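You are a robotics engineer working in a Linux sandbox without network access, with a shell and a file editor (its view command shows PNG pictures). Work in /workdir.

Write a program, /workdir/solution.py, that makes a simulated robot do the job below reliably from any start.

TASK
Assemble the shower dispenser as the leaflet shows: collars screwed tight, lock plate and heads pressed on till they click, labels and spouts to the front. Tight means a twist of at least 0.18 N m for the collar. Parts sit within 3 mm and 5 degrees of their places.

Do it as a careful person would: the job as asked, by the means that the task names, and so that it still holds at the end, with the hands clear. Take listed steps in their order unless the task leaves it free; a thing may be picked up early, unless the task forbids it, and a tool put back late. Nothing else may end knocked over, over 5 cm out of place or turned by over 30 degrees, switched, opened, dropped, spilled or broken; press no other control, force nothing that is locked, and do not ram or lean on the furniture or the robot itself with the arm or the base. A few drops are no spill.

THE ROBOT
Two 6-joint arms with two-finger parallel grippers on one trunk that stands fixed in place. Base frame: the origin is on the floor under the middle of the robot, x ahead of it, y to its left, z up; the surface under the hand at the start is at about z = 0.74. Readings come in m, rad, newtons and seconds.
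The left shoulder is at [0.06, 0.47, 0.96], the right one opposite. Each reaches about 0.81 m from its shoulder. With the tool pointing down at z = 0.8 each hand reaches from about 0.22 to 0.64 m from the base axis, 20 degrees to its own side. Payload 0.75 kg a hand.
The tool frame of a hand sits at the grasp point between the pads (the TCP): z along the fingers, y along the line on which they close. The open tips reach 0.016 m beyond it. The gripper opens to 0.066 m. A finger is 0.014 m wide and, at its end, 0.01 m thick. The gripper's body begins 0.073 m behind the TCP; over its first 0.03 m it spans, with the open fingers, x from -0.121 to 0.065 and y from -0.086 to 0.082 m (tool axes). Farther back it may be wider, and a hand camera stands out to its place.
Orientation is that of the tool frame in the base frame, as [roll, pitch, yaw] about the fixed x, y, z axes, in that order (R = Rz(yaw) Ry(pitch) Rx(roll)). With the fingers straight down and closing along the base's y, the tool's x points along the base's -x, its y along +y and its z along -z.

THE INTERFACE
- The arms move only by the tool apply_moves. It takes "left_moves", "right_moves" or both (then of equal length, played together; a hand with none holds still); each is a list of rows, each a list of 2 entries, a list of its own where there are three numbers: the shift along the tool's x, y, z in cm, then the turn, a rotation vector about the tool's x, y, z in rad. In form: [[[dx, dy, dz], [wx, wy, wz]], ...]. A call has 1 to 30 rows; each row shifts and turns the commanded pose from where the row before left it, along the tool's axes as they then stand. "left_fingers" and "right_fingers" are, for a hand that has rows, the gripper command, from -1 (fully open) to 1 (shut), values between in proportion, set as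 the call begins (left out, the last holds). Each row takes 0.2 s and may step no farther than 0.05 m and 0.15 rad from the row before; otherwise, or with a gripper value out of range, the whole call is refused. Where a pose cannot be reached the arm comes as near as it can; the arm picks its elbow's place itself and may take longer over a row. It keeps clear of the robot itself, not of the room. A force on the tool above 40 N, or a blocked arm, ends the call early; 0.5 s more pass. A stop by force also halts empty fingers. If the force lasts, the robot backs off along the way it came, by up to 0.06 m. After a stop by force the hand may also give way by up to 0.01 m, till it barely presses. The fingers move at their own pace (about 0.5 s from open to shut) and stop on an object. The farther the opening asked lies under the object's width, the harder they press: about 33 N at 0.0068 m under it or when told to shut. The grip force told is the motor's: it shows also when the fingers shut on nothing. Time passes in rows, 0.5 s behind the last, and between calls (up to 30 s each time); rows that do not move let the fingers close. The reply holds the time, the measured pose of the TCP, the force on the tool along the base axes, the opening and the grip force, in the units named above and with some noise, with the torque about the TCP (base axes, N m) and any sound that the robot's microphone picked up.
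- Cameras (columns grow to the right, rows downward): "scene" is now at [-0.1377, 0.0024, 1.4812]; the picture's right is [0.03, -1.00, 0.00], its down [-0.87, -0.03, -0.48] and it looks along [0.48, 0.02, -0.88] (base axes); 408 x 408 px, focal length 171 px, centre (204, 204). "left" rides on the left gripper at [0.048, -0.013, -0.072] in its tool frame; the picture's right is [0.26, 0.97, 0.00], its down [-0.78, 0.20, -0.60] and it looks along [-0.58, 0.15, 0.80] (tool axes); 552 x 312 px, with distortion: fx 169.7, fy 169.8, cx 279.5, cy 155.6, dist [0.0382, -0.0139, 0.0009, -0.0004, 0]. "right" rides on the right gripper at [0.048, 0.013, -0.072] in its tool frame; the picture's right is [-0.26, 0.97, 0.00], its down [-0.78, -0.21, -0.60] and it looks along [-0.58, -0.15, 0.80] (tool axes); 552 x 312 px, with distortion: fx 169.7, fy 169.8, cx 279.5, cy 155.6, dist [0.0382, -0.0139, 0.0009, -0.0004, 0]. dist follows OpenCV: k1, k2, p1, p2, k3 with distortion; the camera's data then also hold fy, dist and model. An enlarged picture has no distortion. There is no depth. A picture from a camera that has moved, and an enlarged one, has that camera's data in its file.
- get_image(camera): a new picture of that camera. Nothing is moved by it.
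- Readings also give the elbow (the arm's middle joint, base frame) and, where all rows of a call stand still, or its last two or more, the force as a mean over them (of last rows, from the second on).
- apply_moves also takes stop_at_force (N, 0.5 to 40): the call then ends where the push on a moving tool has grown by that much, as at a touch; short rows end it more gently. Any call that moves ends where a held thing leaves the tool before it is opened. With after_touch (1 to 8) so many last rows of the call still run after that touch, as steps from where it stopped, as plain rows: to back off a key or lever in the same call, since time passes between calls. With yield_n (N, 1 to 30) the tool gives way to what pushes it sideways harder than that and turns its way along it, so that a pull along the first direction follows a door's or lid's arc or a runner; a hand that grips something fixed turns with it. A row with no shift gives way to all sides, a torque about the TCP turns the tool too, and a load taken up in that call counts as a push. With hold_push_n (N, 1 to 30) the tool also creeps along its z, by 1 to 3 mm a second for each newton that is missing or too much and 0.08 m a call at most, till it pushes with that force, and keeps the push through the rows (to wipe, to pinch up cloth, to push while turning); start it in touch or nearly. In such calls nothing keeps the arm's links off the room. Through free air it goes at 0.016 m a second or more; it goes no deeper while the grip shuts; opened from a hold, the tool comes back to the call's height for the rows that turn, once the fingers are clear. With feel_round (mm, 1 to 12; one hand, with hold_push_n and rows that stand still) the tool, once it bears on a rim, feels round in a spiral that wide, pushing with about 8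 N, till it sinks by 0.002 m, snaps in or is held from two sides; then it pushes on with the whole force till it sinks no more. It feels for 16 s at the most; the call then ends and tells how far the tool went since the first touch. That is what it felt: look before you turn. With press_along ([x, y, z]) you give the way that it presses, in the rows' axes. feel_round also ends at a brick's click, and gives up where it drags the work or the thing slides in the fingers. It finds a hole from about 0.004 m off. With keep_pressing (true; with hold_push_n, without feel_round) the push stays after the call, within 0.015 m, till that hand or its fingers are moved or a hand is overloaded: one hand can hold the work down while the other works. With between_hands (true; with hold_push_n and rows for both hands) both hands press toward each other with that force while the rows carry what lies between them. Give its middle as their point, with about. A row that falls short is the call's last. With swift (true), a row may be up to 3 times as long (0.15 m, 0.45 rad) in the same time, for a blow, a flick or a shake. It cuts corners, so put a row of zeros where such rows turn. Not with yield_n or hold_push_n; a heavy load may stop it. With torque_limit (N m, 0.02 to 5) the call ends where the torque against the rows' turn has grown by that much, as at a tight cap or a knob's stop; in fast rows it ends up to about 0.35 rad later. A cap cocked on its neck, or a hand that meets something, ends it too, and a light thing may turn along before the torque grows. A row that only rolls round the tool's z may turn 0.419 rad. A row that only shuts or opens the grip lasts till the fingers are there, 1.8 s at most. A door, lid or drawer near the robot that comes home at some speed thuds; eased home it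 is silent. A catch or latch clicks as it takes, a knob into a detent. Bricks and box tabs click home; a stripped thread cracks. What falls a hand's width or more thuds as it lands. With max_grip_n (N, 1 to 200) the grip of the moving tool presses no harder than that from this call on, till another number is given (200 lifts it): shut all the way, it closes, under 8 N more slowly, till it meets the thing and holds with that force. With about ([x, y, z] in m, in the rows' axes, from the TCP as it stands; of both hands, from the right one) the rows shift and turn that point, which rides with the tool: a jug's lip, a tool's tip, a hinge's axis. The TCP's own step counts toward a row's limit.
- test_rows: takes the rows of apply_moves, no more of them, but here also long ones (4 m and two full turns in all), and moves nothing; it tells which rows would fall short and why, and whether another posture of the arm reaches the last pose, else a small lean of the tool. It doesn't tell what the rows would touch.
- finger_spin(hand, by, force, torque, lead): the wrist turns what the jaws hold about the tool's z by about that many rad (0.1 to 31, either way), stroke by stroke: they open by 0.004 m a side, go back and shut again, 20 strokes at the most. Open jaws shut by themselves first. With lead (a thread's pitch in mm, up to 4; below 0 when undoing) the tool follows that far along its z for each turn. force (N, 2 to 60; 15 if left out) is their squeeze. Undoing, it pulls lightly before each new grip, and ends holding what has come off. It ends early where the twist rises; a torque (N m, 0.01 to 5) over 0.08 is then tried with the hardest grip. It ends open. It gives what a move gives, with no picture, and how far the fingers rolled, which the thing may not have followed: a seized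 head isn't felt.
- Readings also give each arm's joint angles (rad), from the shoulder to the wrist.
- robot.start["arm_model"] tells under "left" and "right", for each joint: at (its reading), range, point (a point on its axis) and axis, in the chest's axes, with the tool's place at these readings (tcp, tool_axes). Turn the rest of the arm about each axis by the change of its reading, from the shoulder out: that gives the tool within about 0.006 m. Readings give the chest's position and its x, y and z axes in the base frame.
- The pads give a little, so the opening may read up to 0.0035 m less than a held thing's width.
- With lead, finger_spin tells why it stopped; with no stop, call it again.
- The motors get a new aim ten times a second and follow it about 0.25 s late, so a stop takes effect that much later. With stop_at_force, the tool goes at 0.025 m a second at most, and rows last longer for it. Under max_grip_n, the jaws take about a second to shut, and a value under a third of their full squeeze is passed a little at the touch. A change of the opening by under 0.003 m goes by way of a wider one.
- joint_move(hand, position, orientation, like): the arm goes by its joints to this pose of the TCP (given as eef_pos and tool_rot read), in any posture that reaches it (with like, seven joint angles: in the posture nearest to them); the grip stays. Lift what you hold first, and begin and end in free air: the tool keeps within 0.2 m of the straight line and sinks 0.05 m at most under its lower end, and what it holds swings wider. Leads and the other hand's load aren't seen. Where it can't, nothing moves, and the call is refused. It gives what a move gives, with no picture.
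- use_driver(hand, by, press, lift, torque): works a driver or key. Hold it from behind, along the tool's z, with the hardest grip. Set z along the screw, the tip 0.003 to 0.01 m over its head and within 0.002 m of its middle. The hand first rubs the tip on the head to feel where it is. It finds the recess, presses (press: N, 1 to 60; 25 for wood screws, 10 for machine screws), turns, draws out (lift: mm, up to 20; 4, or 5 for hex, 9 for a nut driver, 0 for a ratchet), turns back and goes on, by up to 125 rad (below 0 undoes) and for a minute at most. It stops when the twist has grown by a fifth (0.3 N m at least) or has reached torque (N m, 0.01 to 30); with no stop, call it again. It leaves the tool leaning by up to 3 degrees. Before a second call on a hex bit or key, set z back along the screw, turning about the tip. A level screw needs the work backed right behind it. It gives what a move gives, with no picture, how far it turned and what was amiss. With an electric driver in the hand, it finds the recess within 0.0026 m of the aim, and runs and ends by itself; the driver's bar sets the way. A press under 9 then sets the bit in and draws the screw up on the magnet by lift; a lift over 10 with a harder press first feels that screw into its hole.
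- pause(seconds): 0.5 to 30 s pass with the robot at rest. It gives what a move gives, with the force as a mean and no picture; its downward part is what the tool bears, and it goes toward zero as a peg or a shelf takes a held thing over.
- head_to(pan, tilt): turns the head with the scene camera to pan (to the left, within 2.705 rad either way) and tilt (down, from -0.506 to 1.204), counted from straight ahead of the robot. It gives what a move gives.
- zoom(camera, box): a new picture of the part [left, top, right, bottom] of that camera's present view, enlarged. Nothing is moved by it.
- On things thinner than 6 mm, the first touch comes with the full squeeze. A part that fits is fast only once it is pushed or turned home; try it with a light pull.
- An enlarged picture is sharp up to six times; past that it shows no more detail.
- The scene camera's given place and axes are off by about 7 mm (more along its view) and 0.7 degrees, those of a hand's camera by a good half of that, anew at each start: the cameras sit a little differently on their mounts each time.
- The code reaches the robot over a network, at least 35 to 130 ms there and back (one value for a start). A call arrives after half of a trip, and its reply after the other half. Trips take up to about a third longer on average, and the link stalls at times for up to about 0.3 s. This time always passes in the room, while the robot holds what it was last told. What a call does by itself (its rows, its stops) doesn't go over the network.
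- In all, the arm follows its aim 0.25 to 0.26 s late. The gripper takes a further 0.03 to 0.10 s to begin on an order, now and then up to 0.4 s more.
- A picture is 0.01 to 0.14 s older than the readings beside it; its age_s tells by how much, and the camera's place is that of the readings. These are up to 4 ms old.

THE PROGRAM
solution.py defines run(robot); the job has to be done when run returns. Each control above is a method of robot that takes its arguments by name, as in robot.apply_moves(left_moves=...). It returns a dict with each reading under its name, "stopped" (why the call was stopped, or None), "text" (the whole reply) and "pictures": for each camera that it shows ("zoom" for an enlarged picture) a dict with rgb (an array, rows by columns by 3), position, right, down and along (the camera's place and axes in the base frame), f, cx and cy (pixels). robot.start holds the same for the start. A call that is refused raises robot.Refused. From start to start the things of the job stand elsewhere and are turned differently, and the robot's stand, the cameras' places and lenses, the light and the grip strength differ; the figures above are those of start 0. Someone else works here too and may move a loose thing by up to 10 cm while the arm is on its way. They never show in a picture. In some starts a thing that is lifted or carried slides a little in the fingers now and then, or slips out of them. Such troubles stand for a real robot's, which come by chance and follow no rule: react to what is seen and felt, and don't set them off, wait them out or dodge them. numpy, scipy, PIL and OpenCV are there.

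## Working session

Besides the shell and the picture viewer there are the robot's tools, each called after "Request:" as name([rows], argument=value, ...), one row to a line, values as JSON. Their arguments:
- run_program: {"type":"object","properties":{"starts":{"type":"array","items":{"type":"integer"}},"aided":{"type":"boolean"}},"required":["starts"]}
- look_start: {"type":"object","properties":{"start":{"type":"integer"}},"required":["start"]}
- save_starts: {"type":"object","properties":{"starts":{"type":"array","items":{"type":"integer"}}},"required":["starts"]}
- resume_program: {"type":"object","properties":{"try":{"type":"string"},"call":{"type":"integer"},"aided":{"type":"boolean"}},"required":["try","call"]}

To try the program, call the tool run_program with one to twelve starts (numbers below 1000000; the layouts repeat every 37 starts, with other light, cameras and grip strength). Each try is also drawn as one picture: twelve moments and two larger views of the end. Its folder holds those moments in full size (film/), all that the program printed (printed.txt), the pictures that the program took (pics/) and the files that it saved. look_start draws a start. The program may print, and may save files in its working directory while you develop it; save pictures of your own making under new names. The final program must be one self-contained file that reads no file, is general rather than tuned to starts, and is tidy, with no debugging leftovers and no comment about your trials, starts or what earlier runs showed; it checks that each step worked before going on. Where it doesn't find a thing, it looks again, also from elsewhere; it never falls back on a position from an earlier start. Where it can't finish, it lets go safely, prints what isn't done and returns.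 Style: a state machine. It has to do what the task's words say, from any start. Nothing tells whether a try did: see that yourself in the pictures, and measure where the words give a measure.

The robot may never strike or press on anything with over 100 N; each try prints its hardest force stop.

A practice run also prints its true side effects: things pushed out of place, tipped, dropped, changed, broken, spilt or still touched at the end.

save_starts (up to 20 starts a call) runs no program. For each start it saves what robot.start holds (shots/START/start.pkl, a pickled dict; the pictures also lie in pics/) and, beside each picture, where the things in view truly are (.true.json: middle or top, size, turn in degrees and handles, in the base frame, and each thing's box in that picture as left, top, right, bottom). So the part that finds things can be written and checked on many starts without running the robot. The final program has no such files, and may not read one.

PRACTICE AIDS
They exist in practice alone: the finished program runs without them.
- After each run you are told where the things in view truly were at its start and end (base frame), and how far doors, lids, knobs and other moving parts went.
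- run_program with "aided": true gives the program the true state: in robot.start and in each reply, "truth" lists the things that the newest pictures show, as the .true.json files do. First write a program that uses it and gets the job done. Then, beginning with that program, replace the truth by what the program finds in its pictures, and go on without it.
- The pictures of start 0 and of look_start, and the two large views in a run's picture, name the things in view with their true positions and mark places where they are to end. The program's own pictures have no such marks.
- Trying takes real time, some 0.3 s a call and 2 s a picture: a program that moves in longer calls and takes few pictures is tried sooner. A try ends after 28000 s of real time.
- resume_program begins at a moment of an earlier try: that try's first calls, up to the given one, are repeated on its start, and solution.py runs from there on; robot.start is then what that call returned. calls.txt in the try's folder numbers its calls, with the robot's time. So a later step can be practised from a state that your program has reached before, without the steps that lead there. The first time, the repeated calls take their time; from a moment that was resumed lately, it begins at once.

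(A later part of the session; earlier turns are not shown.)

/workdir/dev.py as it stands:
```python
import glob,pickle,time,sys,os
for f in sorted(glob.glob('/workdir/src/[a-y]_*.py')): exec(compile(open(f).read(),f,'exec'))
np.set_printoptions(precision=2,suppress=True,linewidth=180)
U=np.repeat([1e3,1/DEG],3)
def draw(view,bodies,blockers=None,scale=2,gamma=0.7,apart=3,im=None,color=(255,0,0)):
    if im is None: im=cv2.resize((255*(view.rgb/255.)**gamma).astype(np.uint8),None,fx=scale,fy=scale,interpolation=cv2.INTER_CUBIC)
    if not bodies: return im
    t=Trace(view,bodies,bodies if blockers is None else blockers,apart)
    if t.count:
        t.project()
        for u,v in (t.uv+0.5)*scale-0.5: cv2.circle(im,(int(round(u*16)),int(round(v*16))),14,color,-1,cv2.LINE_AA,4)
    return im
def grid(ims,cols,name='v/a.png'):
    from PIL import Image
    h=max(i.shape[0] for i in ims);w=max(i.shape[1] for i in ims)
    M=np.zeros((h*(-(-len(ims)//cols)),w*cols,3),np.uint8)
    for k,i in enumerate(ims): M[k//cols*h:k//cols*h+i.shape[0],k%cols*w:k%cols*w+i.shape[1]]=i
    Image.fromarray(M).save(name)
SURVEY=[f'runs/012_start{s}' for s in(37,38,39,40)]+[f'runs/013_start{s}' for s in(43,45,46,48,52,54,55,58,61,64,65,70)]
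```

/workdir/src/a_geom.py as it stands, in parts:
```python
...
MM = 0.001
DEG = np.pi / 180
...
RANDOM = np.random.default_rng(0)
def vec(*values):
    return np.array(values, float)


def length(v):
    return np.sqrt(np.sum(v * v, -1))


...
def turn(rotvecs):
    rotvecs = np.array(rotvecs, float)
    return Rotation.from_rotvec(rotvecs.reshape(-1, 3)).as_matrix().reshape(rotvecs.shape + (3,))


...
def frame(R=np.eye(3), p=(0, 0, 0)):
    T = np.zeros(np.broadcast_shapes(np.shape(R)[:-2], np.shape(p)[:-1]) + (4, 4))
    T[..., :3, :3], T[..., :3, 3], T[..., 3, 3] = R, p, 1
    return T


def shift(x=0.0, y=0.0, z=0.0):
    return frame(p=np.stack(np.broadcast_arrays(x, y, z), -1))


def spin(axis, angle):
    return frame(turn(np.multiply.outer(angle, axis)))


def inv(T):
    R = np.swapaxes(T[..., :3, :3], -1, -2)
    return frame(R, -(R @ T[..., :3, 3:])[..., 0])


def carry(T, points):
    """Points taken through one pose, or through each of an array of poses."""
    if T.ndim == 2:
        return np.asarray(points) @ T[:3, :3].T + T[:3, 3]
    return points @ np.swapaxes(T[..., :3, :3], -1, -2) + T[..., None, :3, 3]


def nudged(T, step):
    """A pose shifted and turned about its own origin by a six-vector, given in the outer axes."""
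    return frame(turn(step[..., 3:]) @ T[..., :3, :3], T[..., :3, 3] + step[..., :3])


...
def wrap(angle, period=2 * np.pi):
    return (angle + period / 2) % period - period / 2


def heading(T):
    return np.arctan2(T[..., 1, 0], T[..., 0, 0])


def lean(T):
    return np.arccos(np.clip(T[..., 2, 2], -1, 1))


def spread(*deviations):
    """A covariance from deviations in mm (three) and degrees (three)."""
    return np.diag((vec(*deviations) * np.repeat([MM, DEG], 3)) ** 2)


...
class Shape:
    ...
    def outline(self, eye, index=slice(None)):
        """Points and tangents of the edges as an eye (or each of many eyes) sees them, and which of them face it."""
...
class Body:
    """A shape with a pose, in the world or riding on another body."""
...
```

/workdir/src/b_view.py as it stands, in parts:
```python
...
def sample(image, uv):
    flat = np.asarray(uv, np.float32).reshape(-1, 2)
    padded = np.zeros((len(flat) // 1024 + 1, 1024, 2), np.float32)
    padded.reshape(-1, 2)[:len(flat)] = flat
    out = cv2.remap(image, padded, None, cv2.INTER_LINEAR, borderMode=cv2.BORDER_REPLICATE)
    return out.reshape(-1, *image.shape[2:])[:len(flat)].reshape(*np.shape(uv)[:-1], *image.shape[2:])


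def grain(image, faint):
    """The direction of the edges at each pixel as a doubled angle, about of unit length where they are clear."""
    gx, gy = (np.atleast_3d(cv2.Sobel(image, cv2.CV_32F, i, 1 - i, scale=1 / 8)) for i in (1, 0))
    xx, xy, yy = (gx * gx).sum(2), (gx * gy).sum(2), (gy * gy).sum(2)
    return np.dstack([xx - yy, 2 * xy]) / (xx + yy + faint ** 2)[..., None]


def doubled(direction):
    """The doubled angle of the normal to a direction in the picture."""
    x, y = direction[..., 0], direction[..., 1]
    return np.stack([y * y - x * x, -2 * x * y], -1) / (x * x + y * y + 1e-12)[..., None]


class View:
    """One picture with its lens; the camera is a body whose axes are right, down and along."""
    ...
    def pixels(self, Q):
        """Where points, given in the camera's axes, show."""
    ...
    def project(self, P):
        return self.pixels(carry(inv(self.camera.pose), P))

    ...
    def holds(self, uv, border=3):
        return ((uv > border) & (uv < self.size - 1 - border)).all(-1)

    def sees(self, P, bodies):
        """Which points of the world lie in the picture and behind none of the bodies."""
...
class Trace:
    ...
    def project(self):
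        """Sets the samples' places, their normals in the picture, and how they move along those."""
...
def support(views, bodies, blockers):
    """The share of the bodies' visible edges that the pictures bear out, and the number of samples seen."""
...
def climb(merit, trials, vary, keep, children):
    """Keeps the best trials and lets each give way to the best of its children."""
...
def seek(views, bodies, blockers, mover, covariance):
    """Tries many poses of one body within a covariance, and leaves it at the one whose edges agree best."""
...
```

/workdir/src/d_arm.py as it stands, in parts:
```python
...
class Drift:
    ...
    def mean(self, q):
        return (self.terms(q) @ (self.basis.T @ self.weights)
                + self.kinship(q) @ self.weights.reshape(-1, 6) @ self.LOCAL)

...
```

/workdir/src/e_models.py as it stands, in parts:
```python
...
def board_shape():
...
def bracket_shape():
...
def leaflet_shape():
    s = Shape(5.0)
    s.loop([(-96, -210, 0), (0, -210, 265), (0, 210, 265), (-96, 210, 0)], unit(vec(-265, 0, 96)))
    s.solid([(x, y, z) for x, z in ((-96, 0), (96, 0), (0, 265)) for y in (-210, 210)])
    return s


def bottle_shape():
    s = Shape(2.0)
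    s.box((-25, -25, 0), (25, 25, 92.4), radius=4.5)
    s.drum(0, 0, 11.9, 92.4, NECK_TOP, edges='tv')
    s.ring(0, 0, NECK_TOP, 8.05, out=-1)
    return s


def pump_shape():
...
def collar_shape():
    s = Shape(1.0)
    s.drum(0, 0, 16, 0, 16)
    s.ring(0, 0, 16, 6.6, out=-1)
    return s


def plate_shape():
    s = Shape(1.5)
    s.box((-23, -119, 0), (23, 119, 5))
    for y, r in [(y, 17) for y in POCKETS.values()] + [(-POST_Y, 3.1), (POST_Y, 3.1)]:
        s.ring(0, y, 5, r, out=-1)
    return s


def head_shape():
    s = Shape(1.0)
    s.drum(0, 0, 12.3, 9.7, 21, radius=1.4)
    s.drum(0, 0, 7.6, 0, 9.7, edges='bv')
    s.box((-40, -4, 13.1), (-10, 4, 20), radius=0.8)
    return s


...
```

View /workdir/v/a.png

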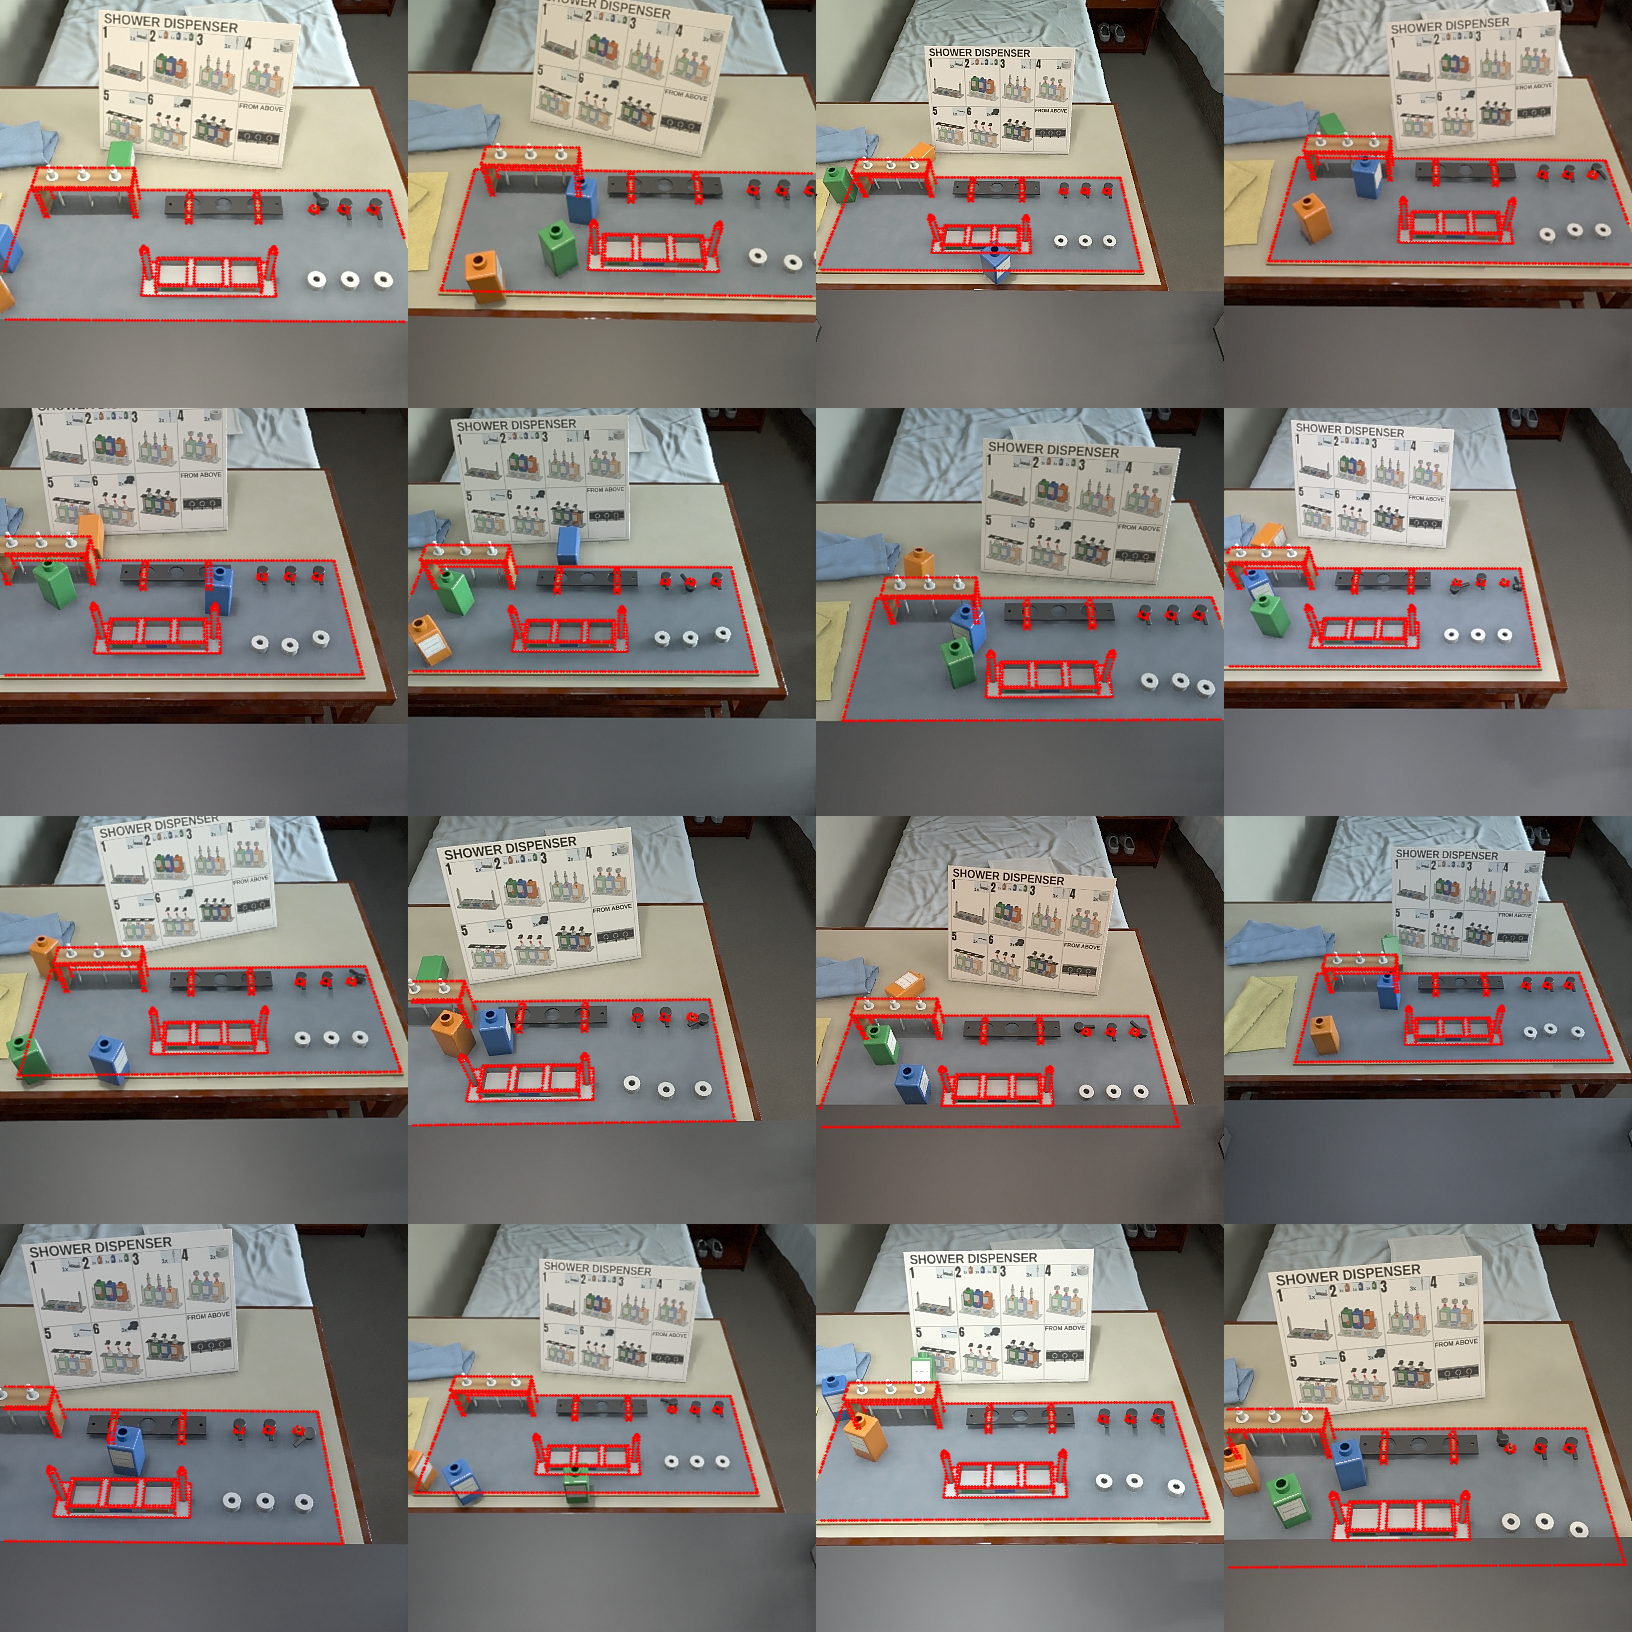

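```bash
cd /workdir && cat > t2.py <<'E'
from dev import *
SC=pickle.load(open('SC.pkl','rb'))
im=np.zeros((800,800,3),np.uint8)+255; im2=im.copy()
for run in SURVEY:
    d=pickle.load(open(run+'/log.pkl','rb'))
    cam=Body(local=SC[run]); V=[View(l['pic'],cam) for l in d['log'][:8]]
    P=np.array([[x,y,0] for x in np.arange(-70,210,15) for y in np.arange(-370,380,15)])*MM
    mats=[]
    for v in V:
        uv=v.project(P); uv=uv[v.holds(uv)]; mats.append(np.median(sample(v.smooth,uv),0))
    print(run[-7:],np.array(mats)[[0,1,2,4,5,7]].round().astype(int).tolist())
    mat=np.median(mats,0)
    for v in V[2:]:
        s=v.smooth[::3,::3].reshape(-1,3); L=np.log(s+6)-np.log(mat+6)
        a,b,c=L[:,0]-L[:,1],L[:,2]-L[:,1],L.mean(1)
        x=np.clip(400+a*200,0,799).astype(int); y=np.clip(400-b*200,0,799).astype(int); im[y,x]=s
        y=np.clip(400-c*200,0,799).astype(int); x=np.clip(np.hypot(a-.18,b+.15)*500,0,799).astype(int); im2[y,x]=s
for k in range(0,800,100): im[k]=im[:,k]=im2[k]=im2[:,k]=0
grid([im,im2],2)
E
python3 t2.py
```

```text
start37 [[121, 129, 130], [122, 130, 131], [120, 130, 131], [124, 131, 132], [115, 125, 126], [120, 126, 127]]
start38 [[95, 102, 98], [96, 102, 99], [94, 102, 100], [97, 103, 97], [90, 97, 96], [90, 99, 95]]
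start39 [[105, 112, 113], [104, 112, 114], [102, 110, 113], [109, 115, 117], [102, 110, 112], [107, 113, 115]]
start40 [[89, 90, 90], [89, 91, 93], [91, 94, 97], [86, 85, 87], [90, 94, 96], [81, 82, 83]]
start43 [[84, 94, 102], [84, 94, 103], [84, 95, 105], [85, 97, 102], [81, 93, 104], [78, 90, 91]]
start45 [[73, 84, 88], [75, 88, 92], [81, 98, 108], [66, 80, 79], [80, 97, 107], [61, 76, 75]]
start46 [[69, 80, 87], [69, 79, 87], [76, 88, 98], [66, 77, 83], [72, 85, 94], [58, 72, 78]]
start48 [[105, 117, 131], [105, 118, 133], [110, 123, 140], [98, 112, 125], [110, 123, 139], [93, 108, 120]]
start52 [[86, 97, 105], [86, 99, 108], [84, 97, 106], [92, 104, 113], [83, 96, 106], [93, 105, 112]]
start54 [[90, 97, 102], [89, 97, 101], [88, 97, 102], [91, 98, 101], [88, 97, 101], [86, 84, 84]]
start55 [[83, 85, 86], [81, 84, 85], [88, 91, 93], [69, 78, 72], [92, 94, 97], [79, 85, 82]]
start58 [[72, 83, 95], [71, 84, 97], [74, 90, 106], [68, 80, 92], [72, 88, 102], [66, 79, 91]]
start61 [[69, 79, 90], [70, 80, 92], [71, 82, 95], [68, 78, 88], [68, 79, 92], [65, 76, 82]]
start64 [[92, 103, 111], [93, 105, 114], [92, 104, 114], [96, 107, 116], [91, 103, 112], [96, 107, 116]]
start65 [[120, 133, 142], [120, 134, 144], [113, 128, 138], [129, 143, 152], [105, 120, 129], [123, 114, 75]]
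start70 [[88, 91, 91], [87, 91, 91], [90, 95, 97], [85, 88, 76], [90, 96, 97], [84, 87, 71]]
```

View /workdir/v/a.png

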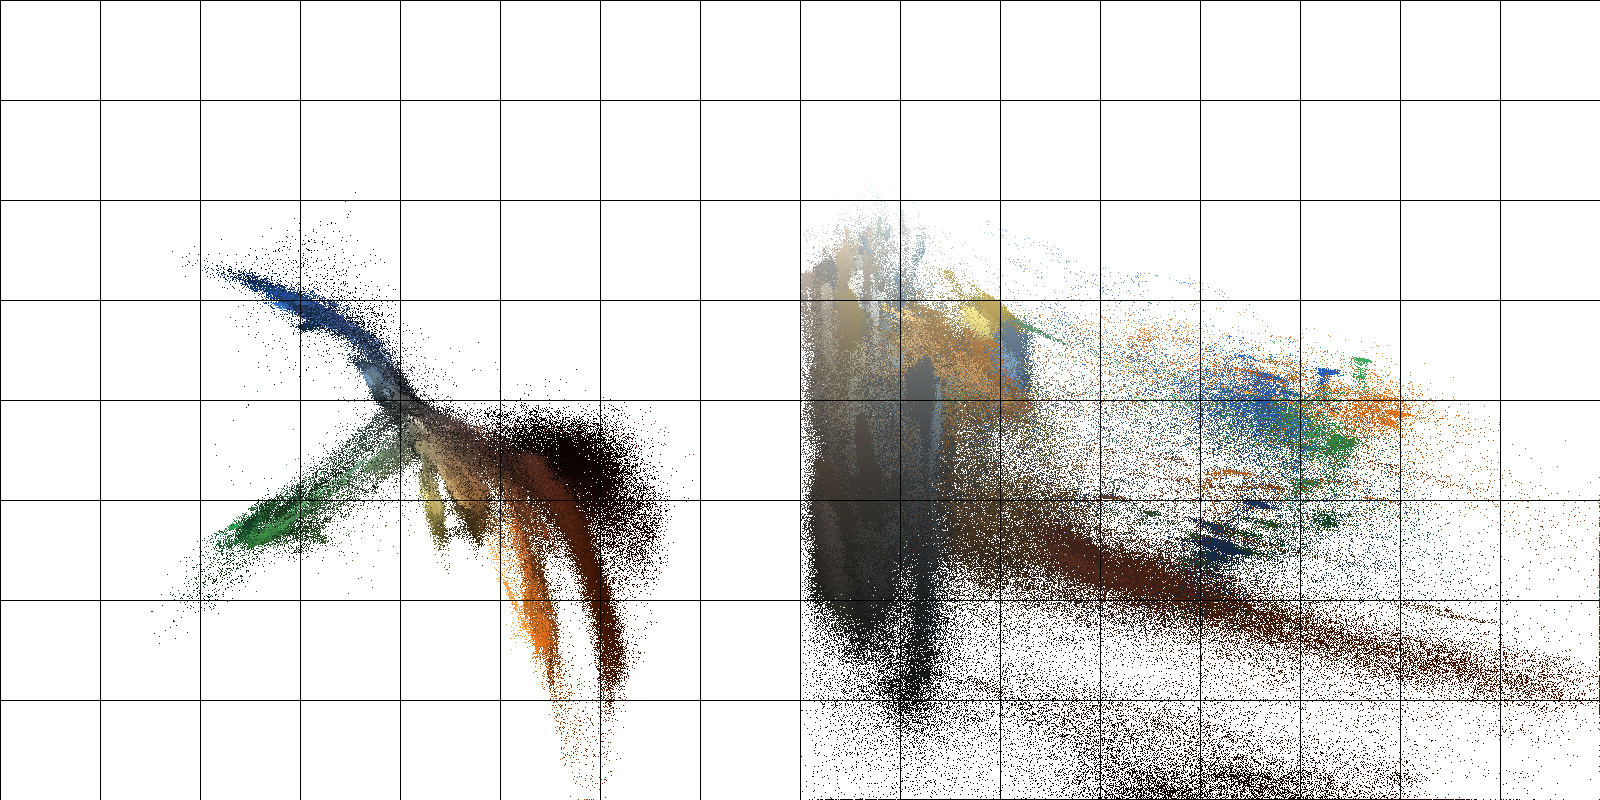

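```bash
cd /workdir && cat > src/f_things.py <<'E'
# ---------------------------------------------------------------- the loose parts, and how to find one in pictures


def ramp(value, low, high):
    return np.clip((value - low) / (high - low), 0, 1)


def tint(view, colour):
    """How much each pixel has one of the parts' colours, judged against the colour of the board's mat."""
    if colour not in view.maps:
        r, g, b = np.moveaxis(np.log(view.smooth + 6) - np.log(view.mat + 6).astype(np.float32), 2, 0)
        pale = ramp(np.hypot(r - g - 0.15, b - g + 0.1), 0.4, 0.25)
        view.maps[colour] = {
            'green': lambda: ramp(2 * g - r - b, 0.25, 0.6) * ramp(g - r, 0.05, 0.2),
            'blue': lambda: ramp(b - r, 0.4, 0.65) * ramp(b - g, 0.1, 0.25),
            'orange': lambda: ramp(r - b, 0.9, 1.25) * ramp(r, -0.3, 0.1) * ramp(r - g, 0.95, 0.8),
            'white': lambda: ramp(r + g + b, 0.3, 1.2) * pale,
            'black': lambda: ramp(r + g + b, -0.3, -1.3) * pale}[colour]().astype(np.float32)
    return view.maps[colour]


def tinted_edges(view, colour, blur):
    if (colour, blur) not in view.maps:
        own = cv2.GaussianBlur(grain(tint(view, colour), 0.12), (0, 0), blur) * max(1.0, blur / 1.5)
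        view.maps[colour, blur] = 0.6 * view.edges(blur) + 0.4 * own
    return view.maps[colour, blur]


def ground(P):
    """The height of the board or the table under each point."""
    on_board = ((P[..., :2] > BOARD[:2] * MM) & (P[..., :2] < BOARD[2:] * MM)).all(-1)
    return np.where(on_board, 0, TABLE_Z * MM)


def around(radius, heights, count=6, phase=0.0):
    angles = phase + np.arange(count) * 2 * np.pi / count
    return np.array([(radius * np.cos(a), radius * np.sin(a), z) for z in heights for a in angles]) * MM


class Kind:
    """A kind of part. Its core is a few points that show its colour; rests are the ways it can lie (turns about
    its x and y in degrees); homes are the holders it may be in; it looks the same after a turn by its period."""

    def __init__(self, name, shape, core, rests, period, homes=()):
        self.name, self.shape, self.core, self.period = name, shape, core, period
        self.rests = frame(turn(np.array([(a, b, 0) for a, b in rests]) * DEG))
        self.homes = [shift(*vec(*place) * MM) for place in homes]
        corners = shape.corners()
        self.hull = corners[ConvexHull(corners).vertices]
        self.middle = (corners.min(0) + corners.max(0)) / 2
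        self.radius = length(corners - self.middle).max()

    def grounded(self, poses):
        P = carry(poses, self.hull)
        return shift(z=(ground(P) - P[..., 2]).max(-1)) @ poses

    def centre(self, poses):
        return poses[..., :3, :3] @ self.middle + poses[..., :3, 3]

    def turned(self, poses, rotvecs):
        """Poses turned about the part's middle."""
        return nudged(poses @ shift(*self.middle), np.concatenate([0 * rotvecs, rotvecs], -1)) @ shift(*-self.middle)


BOTTLE = Kind('bottle', bottle_shape(), np.vstack([around(28, (7, 85), 4, np.pi / 4), around(9, (99,), 3)]),
              [(0, 0)] * 3 + [(90, 0)] * 3 + [(a, b) for a in (15, 35, 50, 65, 78) for b in (-15, 0, 15)], np.pi / 2)
PUMP = Kind('pump', pump_shape(), np.vstack([around(7, (1,), 4), around(0, (-20, -8, 10, 16, 26), 1)]),
            [(96, 0), (83, 0), (60, 0), (40, 0)], 0, [(RACK_X, y, RACK_TOP) for y in RACK_YS])
COLLAR = Kind('collar', collar_shape(), around(12, (14,), 8), [(0, 0)] * 3 + [(180, 0), (90, 0), (25, 0)], 0)
PLATE = Kind('plate', plate_shape(), np.array([(x, y, 4) for x in (-15, 15) for y in (-110, -90, -32, 32, 90, 110)]) * MM,
             [(0, 0), (0, 0), (4, 0), (9, 0), (0, 18)], np.pi, [PLATE_REST])
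HEAD = Kind('head', head_shape(), np.vstack([around(8, (16,), 5), np.array([(x, 0, 17) for x in (-18, -26, -34)]) * MM]),
            [(0, 0), (0, 0), (0, -21), (0, -21), (20, -10), (-20, -10), (0, 30), (60, 0), (-60, 0), (100, 0), (-100, 0),
             (180, 0)], 2 * np.pi, [(PEG_X, y, PEG_TOP) for y in PEG_YS])
LEAFLET = Kind('leaflet', leaflet_shape(), np.array([(-48, y, 132) for y in (-180, 0, 180)]) * MM, [(0, 0)], 2 * np.pi)


class Thing(Body):
    def __init__(self, kind, colour):
        super().__init__(kind.shape)
        self.kind, self.colour = kind, colour
        self.name = colour + ' ' + kind.name if kind is BOTTLE else kind.name
        self.found = self.sure = self.seated = False
        self.doubt = spread(20, 20, 20, 20, 20, 20)
        self.faces = np.zeros(4)

    @property
    def centre(self):
        return self.kind.centre(self.pose)


def likeness(thing, views, poses, blur, samples=90):
    """A quick measure of how well each of many poses of a part fits the pictures."""
    kind, total, weight = thing.kind, 0, 0
    index = np.linspace(0, len(kind.shape.table) - 1, samples).astype(int)
    for view in views:
        local = (inv(view.camera.pose) @ poses).astype(np.float32)
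        P, T, facing = kind.shape.outline(inv(local)[:, :3, 3], index)
        uv = view.pixels(carry(local, P))
        ways = doubled(view.pixels(carry(local, P + 0.5 * MM * T)) - uv)
        scale = view.f[0] / np.median(length(local[:, :3, 3]))
        edges = tinted_edges(view, thing.colour, float(np.clip(round(2 * blur * scale) / 2, 1, 6)))
        facing = facing & view.holds(uv)
        agreement = np.sum(np.sum(sample(edges, uv) * ways, -1) * facing, 1) / (facing.sum(1) + 4)
        core = view.pixels(carry(local, kind.core))
        inside = view.holds(core).mean(1) ** 2 * scale
        total += inside * (agreement + 0.35 * sample(tint(view, thing.colour), core).mean(1))
        weight += inside
    return total / (weight + 0.1 * scale)


def guesses(thing, views, blockers, near, within, count=4000):
    """Resting poses of a part behind pixels of its colour that no known body accounts for."""
    kind, poses = thing.kind, [np.zeros((0, 4, 4))]
    for view in views:
        v, u = np.nonzero(tint(view, thing.colour)[::2, ::2] > 0.5)
        if len(u):
            pick = RANDOM.integers(len(u), size=4 * count)
            eye, rays = view.camera.pose[:3, 3], view.rays(2.0 * np.c_[u, v][pick])
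            rest = spin(Z, RANDOM.uniform(-np.pi, np.pi, len(pick))) @ kind.rests[RANDOM.integers(len(kind.rests), size=len(pick))]
            anchor = rest[:, :3, :3] @ kind.core[RANDOM.integers(len(kind.core), size=len(pick))][..., None]
            height = anchor[:, 2, 0] - carry(rest, kind.hull)[..., 2].min(1)
            spots = eye + rays * ((height - eye[2]) / np.minimum(rays[:, 2], -0.05))[:, None]
            ok = length(spots[:, :2] - near[:2]) < within
            ok[ok] = view.sees(spots[ok], blockers)
            poses.append((frame(p=spots - anchor[..., 0]) @ rest)[ok])
    poses = np.concatenate(poses)
    colour = np.max([sample(tint(view, thing.colour), view.project(carry(poses, kind.core))).mean(1) for view in views], 0)
    return kind.grounded(poses[np.argsort(-colour - 0.3 * RANDOM.random(len(poses)))[:count]])


def refine(thing, views, blockers, covariance, search=False):
    """Fits a part to the pictures from its present pose, and tells how well they bear it out (0 to 1)."""
    start, blockers = thing.local, blockers + [thing]
    if search:
        seek(views, [thing], blockers, thing, covariance)
    thing.doubt = fit(views, [thing], blockers, {thing: (start, covariance)})[thing]
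    return credit(thing, views, blockers)


def credit(thing, views, blockers):
    share, count = support(views, [thing], blockers)
    core = carry(thing.pose, thing.kind.core)
    others = [body for body in blockers if body is not thing]
    colour = np.concatenate([sample(tint(view, thing.colour), view.project(core[view.sees(core, others)])) for view in views])
    return share * (0.6 + 0.4 * ramp(colour.sum() / (len(colour) + 0.5), 0.1, 0.6)) * count / (count + 10)


def hunt(thing, views, blockers, near, within):
    """Seeks a part lying loose within some distance of a point. Gives poses with their credit, the best first."""
    kind = thing.kind
    poses = guesses(thing, views, blockers, near, within)
    if not len(poses):
        return []

    def vary(poses):
        steps = RANDOM.standard_normal((len(poses), 6)) * size
        steps[:, 3:] *= 1.2 / kind.radius
        steps[:, 3:5] *= RANDOM.random((len(poses), 1)) < 0.4
        return kind.grounded(frame(p=steps[:, :3]) @ kind.turned(poses, steps[:, 3:]))

    grit = np.sqrt(kind.radius / 0.06)
    for size, keep in ((5, 120), (3.5, 60), (2.5, 40), (1.8, 24), (1.2, 16), (0.8, 12)):
        size *= grit * MM
        poses = climb(lambda trials: likeness(thing, views, trials, 0.6 * size), poses, vary, keep, 24)
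    results, before = [], (thing.local, thing.doubt)
    for pose in poses[np.argsort(-likeness(thing, views, poses, 0.6 * size))]:
        if len(results) < 5 and not any(apart(kind, pose, other) < 1.5 * MM for _, other in results):
            thing.local = pose
            results.append((refine(thing, views, blockers, spread(4, 4, 1, 3, 3, 6)), thing.local))
    thing.local, thing.doubt = before
    return sorted(results, key=lambda result: -result[0])


def aligned(kind, pose, like):
    """Of the poses in which a part looks the same, the one nearest to another."""
    R = pose[:3, :3].T @ like[:3, :3]
    angle = np.arctan2(R[1, 0] - R[0, 1], R[0, 0] + R[1, 1])
    return pose @ spin(Z, angle - wrap(angle, kind.period) if kind.period else angle)


def apart(kind, A, B):
    """How far a part's farthest corner lies between two poses."""
    return length(carry(aligned(kind, A, B), kind.hull) - carry(B, kind.hull)).max()
E
cat > t3.py <<'E'
from dev import *
SC=pickle.load(open('SC.pkl','rb'))
board=Body(board_shape()); bracket=Body(bracket_shape()); fixed=[board,bracket]
NAME={'green':'shampoo bottle','blue':'conditioner bottle','orange':'body wash bottle'}
ims=[]
for run in SURVEY:
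    d=pickle.load(open(run+'/log.pkl','rb'))
    cam=Body(local=SC[run]); V=[View(l['pic'],cam) for l in d['log'][:8]]
    P=np.array([[x,y,0] for x in np.arange(-70,210,15) for y in np.arange(-370,380,15)])*MM
    mat=np.median(sample(V[0].smooth,V[0].project(P)),0)
    for v in V: v.mat=mat
    known=list(fixed)
    for c in NAME:
        t0=time.time(); th=Thing(BOTTLE,c); res=hunt(th,V[2:],known,vec(.1,0,0),.55)
        tr=[t for t in d['truth'] if t['name']==NAME[c]][0]
        if not res: print(run[-2:],c,'none'); continue
        th.local=res[0][1]; e=(th.centre+d['B']-tr['centre'])*1e3
        print(run[-2:],c,np.round([r[0] for r in res],2),e,round(lean(th.pose)/DEG),tr['tilt'],round(wrap(heading(th.pose)-tr['yaw']*DEG,np.pi/2)/DEG),round(time.time()-t0,1))
        known.append(th)
        if tr['tilt'] or length(e)>3:
            v=min(V[2:],key=lambda v:length(v.project(th.centre)-204)); ims.append(draw(v,[th],known,scale=1))
grid(ims,4)
E
python3 t3.py
```

```text
37 green [0.3  0.23 0.23 0.22 0.21] [-9.08 -3.79 28.76] 51 90 -17 3.0
37 blue [0.76 0.76 0.76 0.76 0.76] [ 1.18  1.12 -0.85] 0 0 1 3.1
37 orange [0.81 0.81 0.81 0.81 0.81] [ 1.    1.18 -0.58] 0 0 0 2.7
38 green [0.8  0.8  0.78 0.78 0.78] [ 1.41  0.57 -0.87] 0 0 -1 3.1
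38 blue [0.86 0.85 0.85 0.85 0.85] [0.6  0.09 0.13] 1 0 0 3.1
38 orange [0.78 0.78 0.78 0.77] [ 1.35  0.78 -0.7 ] 0 0 1 2.7
39 green [0.82 0.82 0.82 0.82 0.81] [ 1.28  0.91 -0.6 ] 0 0 0 3.0
39 blue [0.75] [ 1.13  0.07 -0.51] 0 0 0 2.5
39 orange [0.15 0.14 0.13 0.12 0.1 ] [ -6.63 -21.85  30.79] 46 90 -17 3.1
40 green [0.3  0.28 0.23 0.19 0.18] [-17.29  -1.64  22.45] 63 90 -7 2.7
40 blue [0.85 0.85 0.84 0.84 0.84] [ 1.48  0.33 -0.74] 1 0 0 3.1
40 orange [0.85 0.85 0.84 0.84 0.84] [ 1.52  0.64 -0.4 ] 0 0 0 3.2
43 green [0.86 0.86] [0.99 0.22 0.12] 0 0 0 2.8
43 blue [0.85 0.84 0.84 0.84 0.84] [0.35 0.06 0.61] 0 0 0 3.0
43 orange [0.28 0.2  0.17 0.15 0.14] [-11.24  -6.18  21.57] 33 75 14 2.9
45 green [0.86 0.86 0.86 0.86 0.85] [0.94 0.28 0.17] 0 0 1 3.0
45 blue [0.76 0.76 0.75 0.75 0.74] [ 3.05  0.3  -1.46] 83 82 0 2.7
45 orange [0.86 0.86 0.85 0.85] [ 1.68  1.12 -0.55] 0 0 0 3.4
46 green [0.75] [ 1.55  0.3  -0.89] 0 0 -1 2.8
46 blue [0.83 0.82 0.82 0.82 0.81] [ 0.6  -0.07  0.73] 0 0 0 3.0
46 orange [0.31 0.26 0.2  0.2  0.14] [11.28  1.44 -0.01] 50 15 -45 3.0
48 green [0.84 0.83 0.83 0.82 0.82] [ 1.38  0.97 -0.51] 1 0 0 3.1
48 blue [0.71 0.71 0.7  0.7  0.69] [ 2.6   0.63 -0.57] 1 0 -1 2.9
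48 orange [0.74 0.29 0.24 0.15 0.14] [ 1.86  0.62 -0.21] 91 90 0 3.2
52 green [0.7  0.7  0.7  0.7  0.69] [ 1.24  1.43 -0.67] 1 0 1 2.9
52 blue [0.78 0.78] [ 1.53  0.43 -0.77] 0 0 0 2.6
52 orange [0.79 0.79 0.79 0.74 0.63] [ 1.56  0.7  -0.65] 0 0 -1 2.9
54 green [0.26 0.24 0.22 0.21 0.17] [-14.34 -17.25  33.36] 43 90 12 3.0
54 blue [0.88 0.87 0.87 0.87 0.87] [ 0.82  0.36 -0.27] 0 0 0 3.1
54 orange [0.86 0.86 0.85 0.85 0.85] [0.69 0.62 0.09] 0 0 0 3.1
55 green [0.85 0.85 0.85 0.85 0.84] [0.43 0.2  0.47] 0 0 0 3.2
55 blue [0.84 0.84 0.84 0.84] [ 1.34  1.01 -0.95] 0 0 0 2.9
55 orange [0.67 0.62 0.6  0.39 0.32] [-4.47 -2.27  4.9 ] 92 90 2 2.9
58 green [0.66 0.63 0.59 0.52 0.31] [ 17.26   1.46 -11.16] 96 64 -3 3.2
58 blue [0.89 0.89 0.88 0.88 0.88] [ 1.    0.15 -0.  ] 1 0 0 3.3
58 orange [0.88 0.88 0.88 0.88 0.87] [ 1.7   0.78 -0.37] 0 0 0 3.4
61 green [0.86 0.86 0.86 0.86 0.86] [ 1.11  0.94 -0.56] 1 0 0 3.3
61 blue [0.87 0.86 0.86 0.86 0.86] [ 1.17  0.28 -0.01] 0 0 0 2.9
61 orange [0.67 0.67 0.67 0.22 0.2 ] [ 1.58  0.64 -0.53] 0 0 -1 3.6
64 green [0.78 0.78 0.78 0.78] [ 1.3   0.21 -0.71] 0 0 1 3.2
64 blue [0.8  0.79 0.79 0.7 ] [ 1.44  1.25 -1.1 ] 0 0 0 3.0
64 orange [0.81 0.81 0.8  0.8  0.8 ] [ 1.22  1.17 -0.58] 0 0 1 3.4
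65 green [0.67 0.62 0.36 0.33 0.24] [-3.2  -1.44  5.  ] 39 51 -1 7.3
65 blue [0.81 0.81 0.81 0.81 0.81] [ 0.49  0.29 -0.16] 1 0 1 5.2
65 orange [0.83 0.83 0.83 0.83 0.83] [0.67 0.45 0.34] 0 0 0 4.0
70 green [0.82 0.82 0.81] [ 0.8   0.74 -0.5 ] 0 0 0 3.4
70 blue [0.89 0.88 0.88 0.88 0.88] [ 1.01  0.11 -0.35] 0 0 0 4.0
70 orange [0.86 0.85 0.85 0.85 0.85] [ 0.97  0.71 -0.32] 0 0 0 4.7
```

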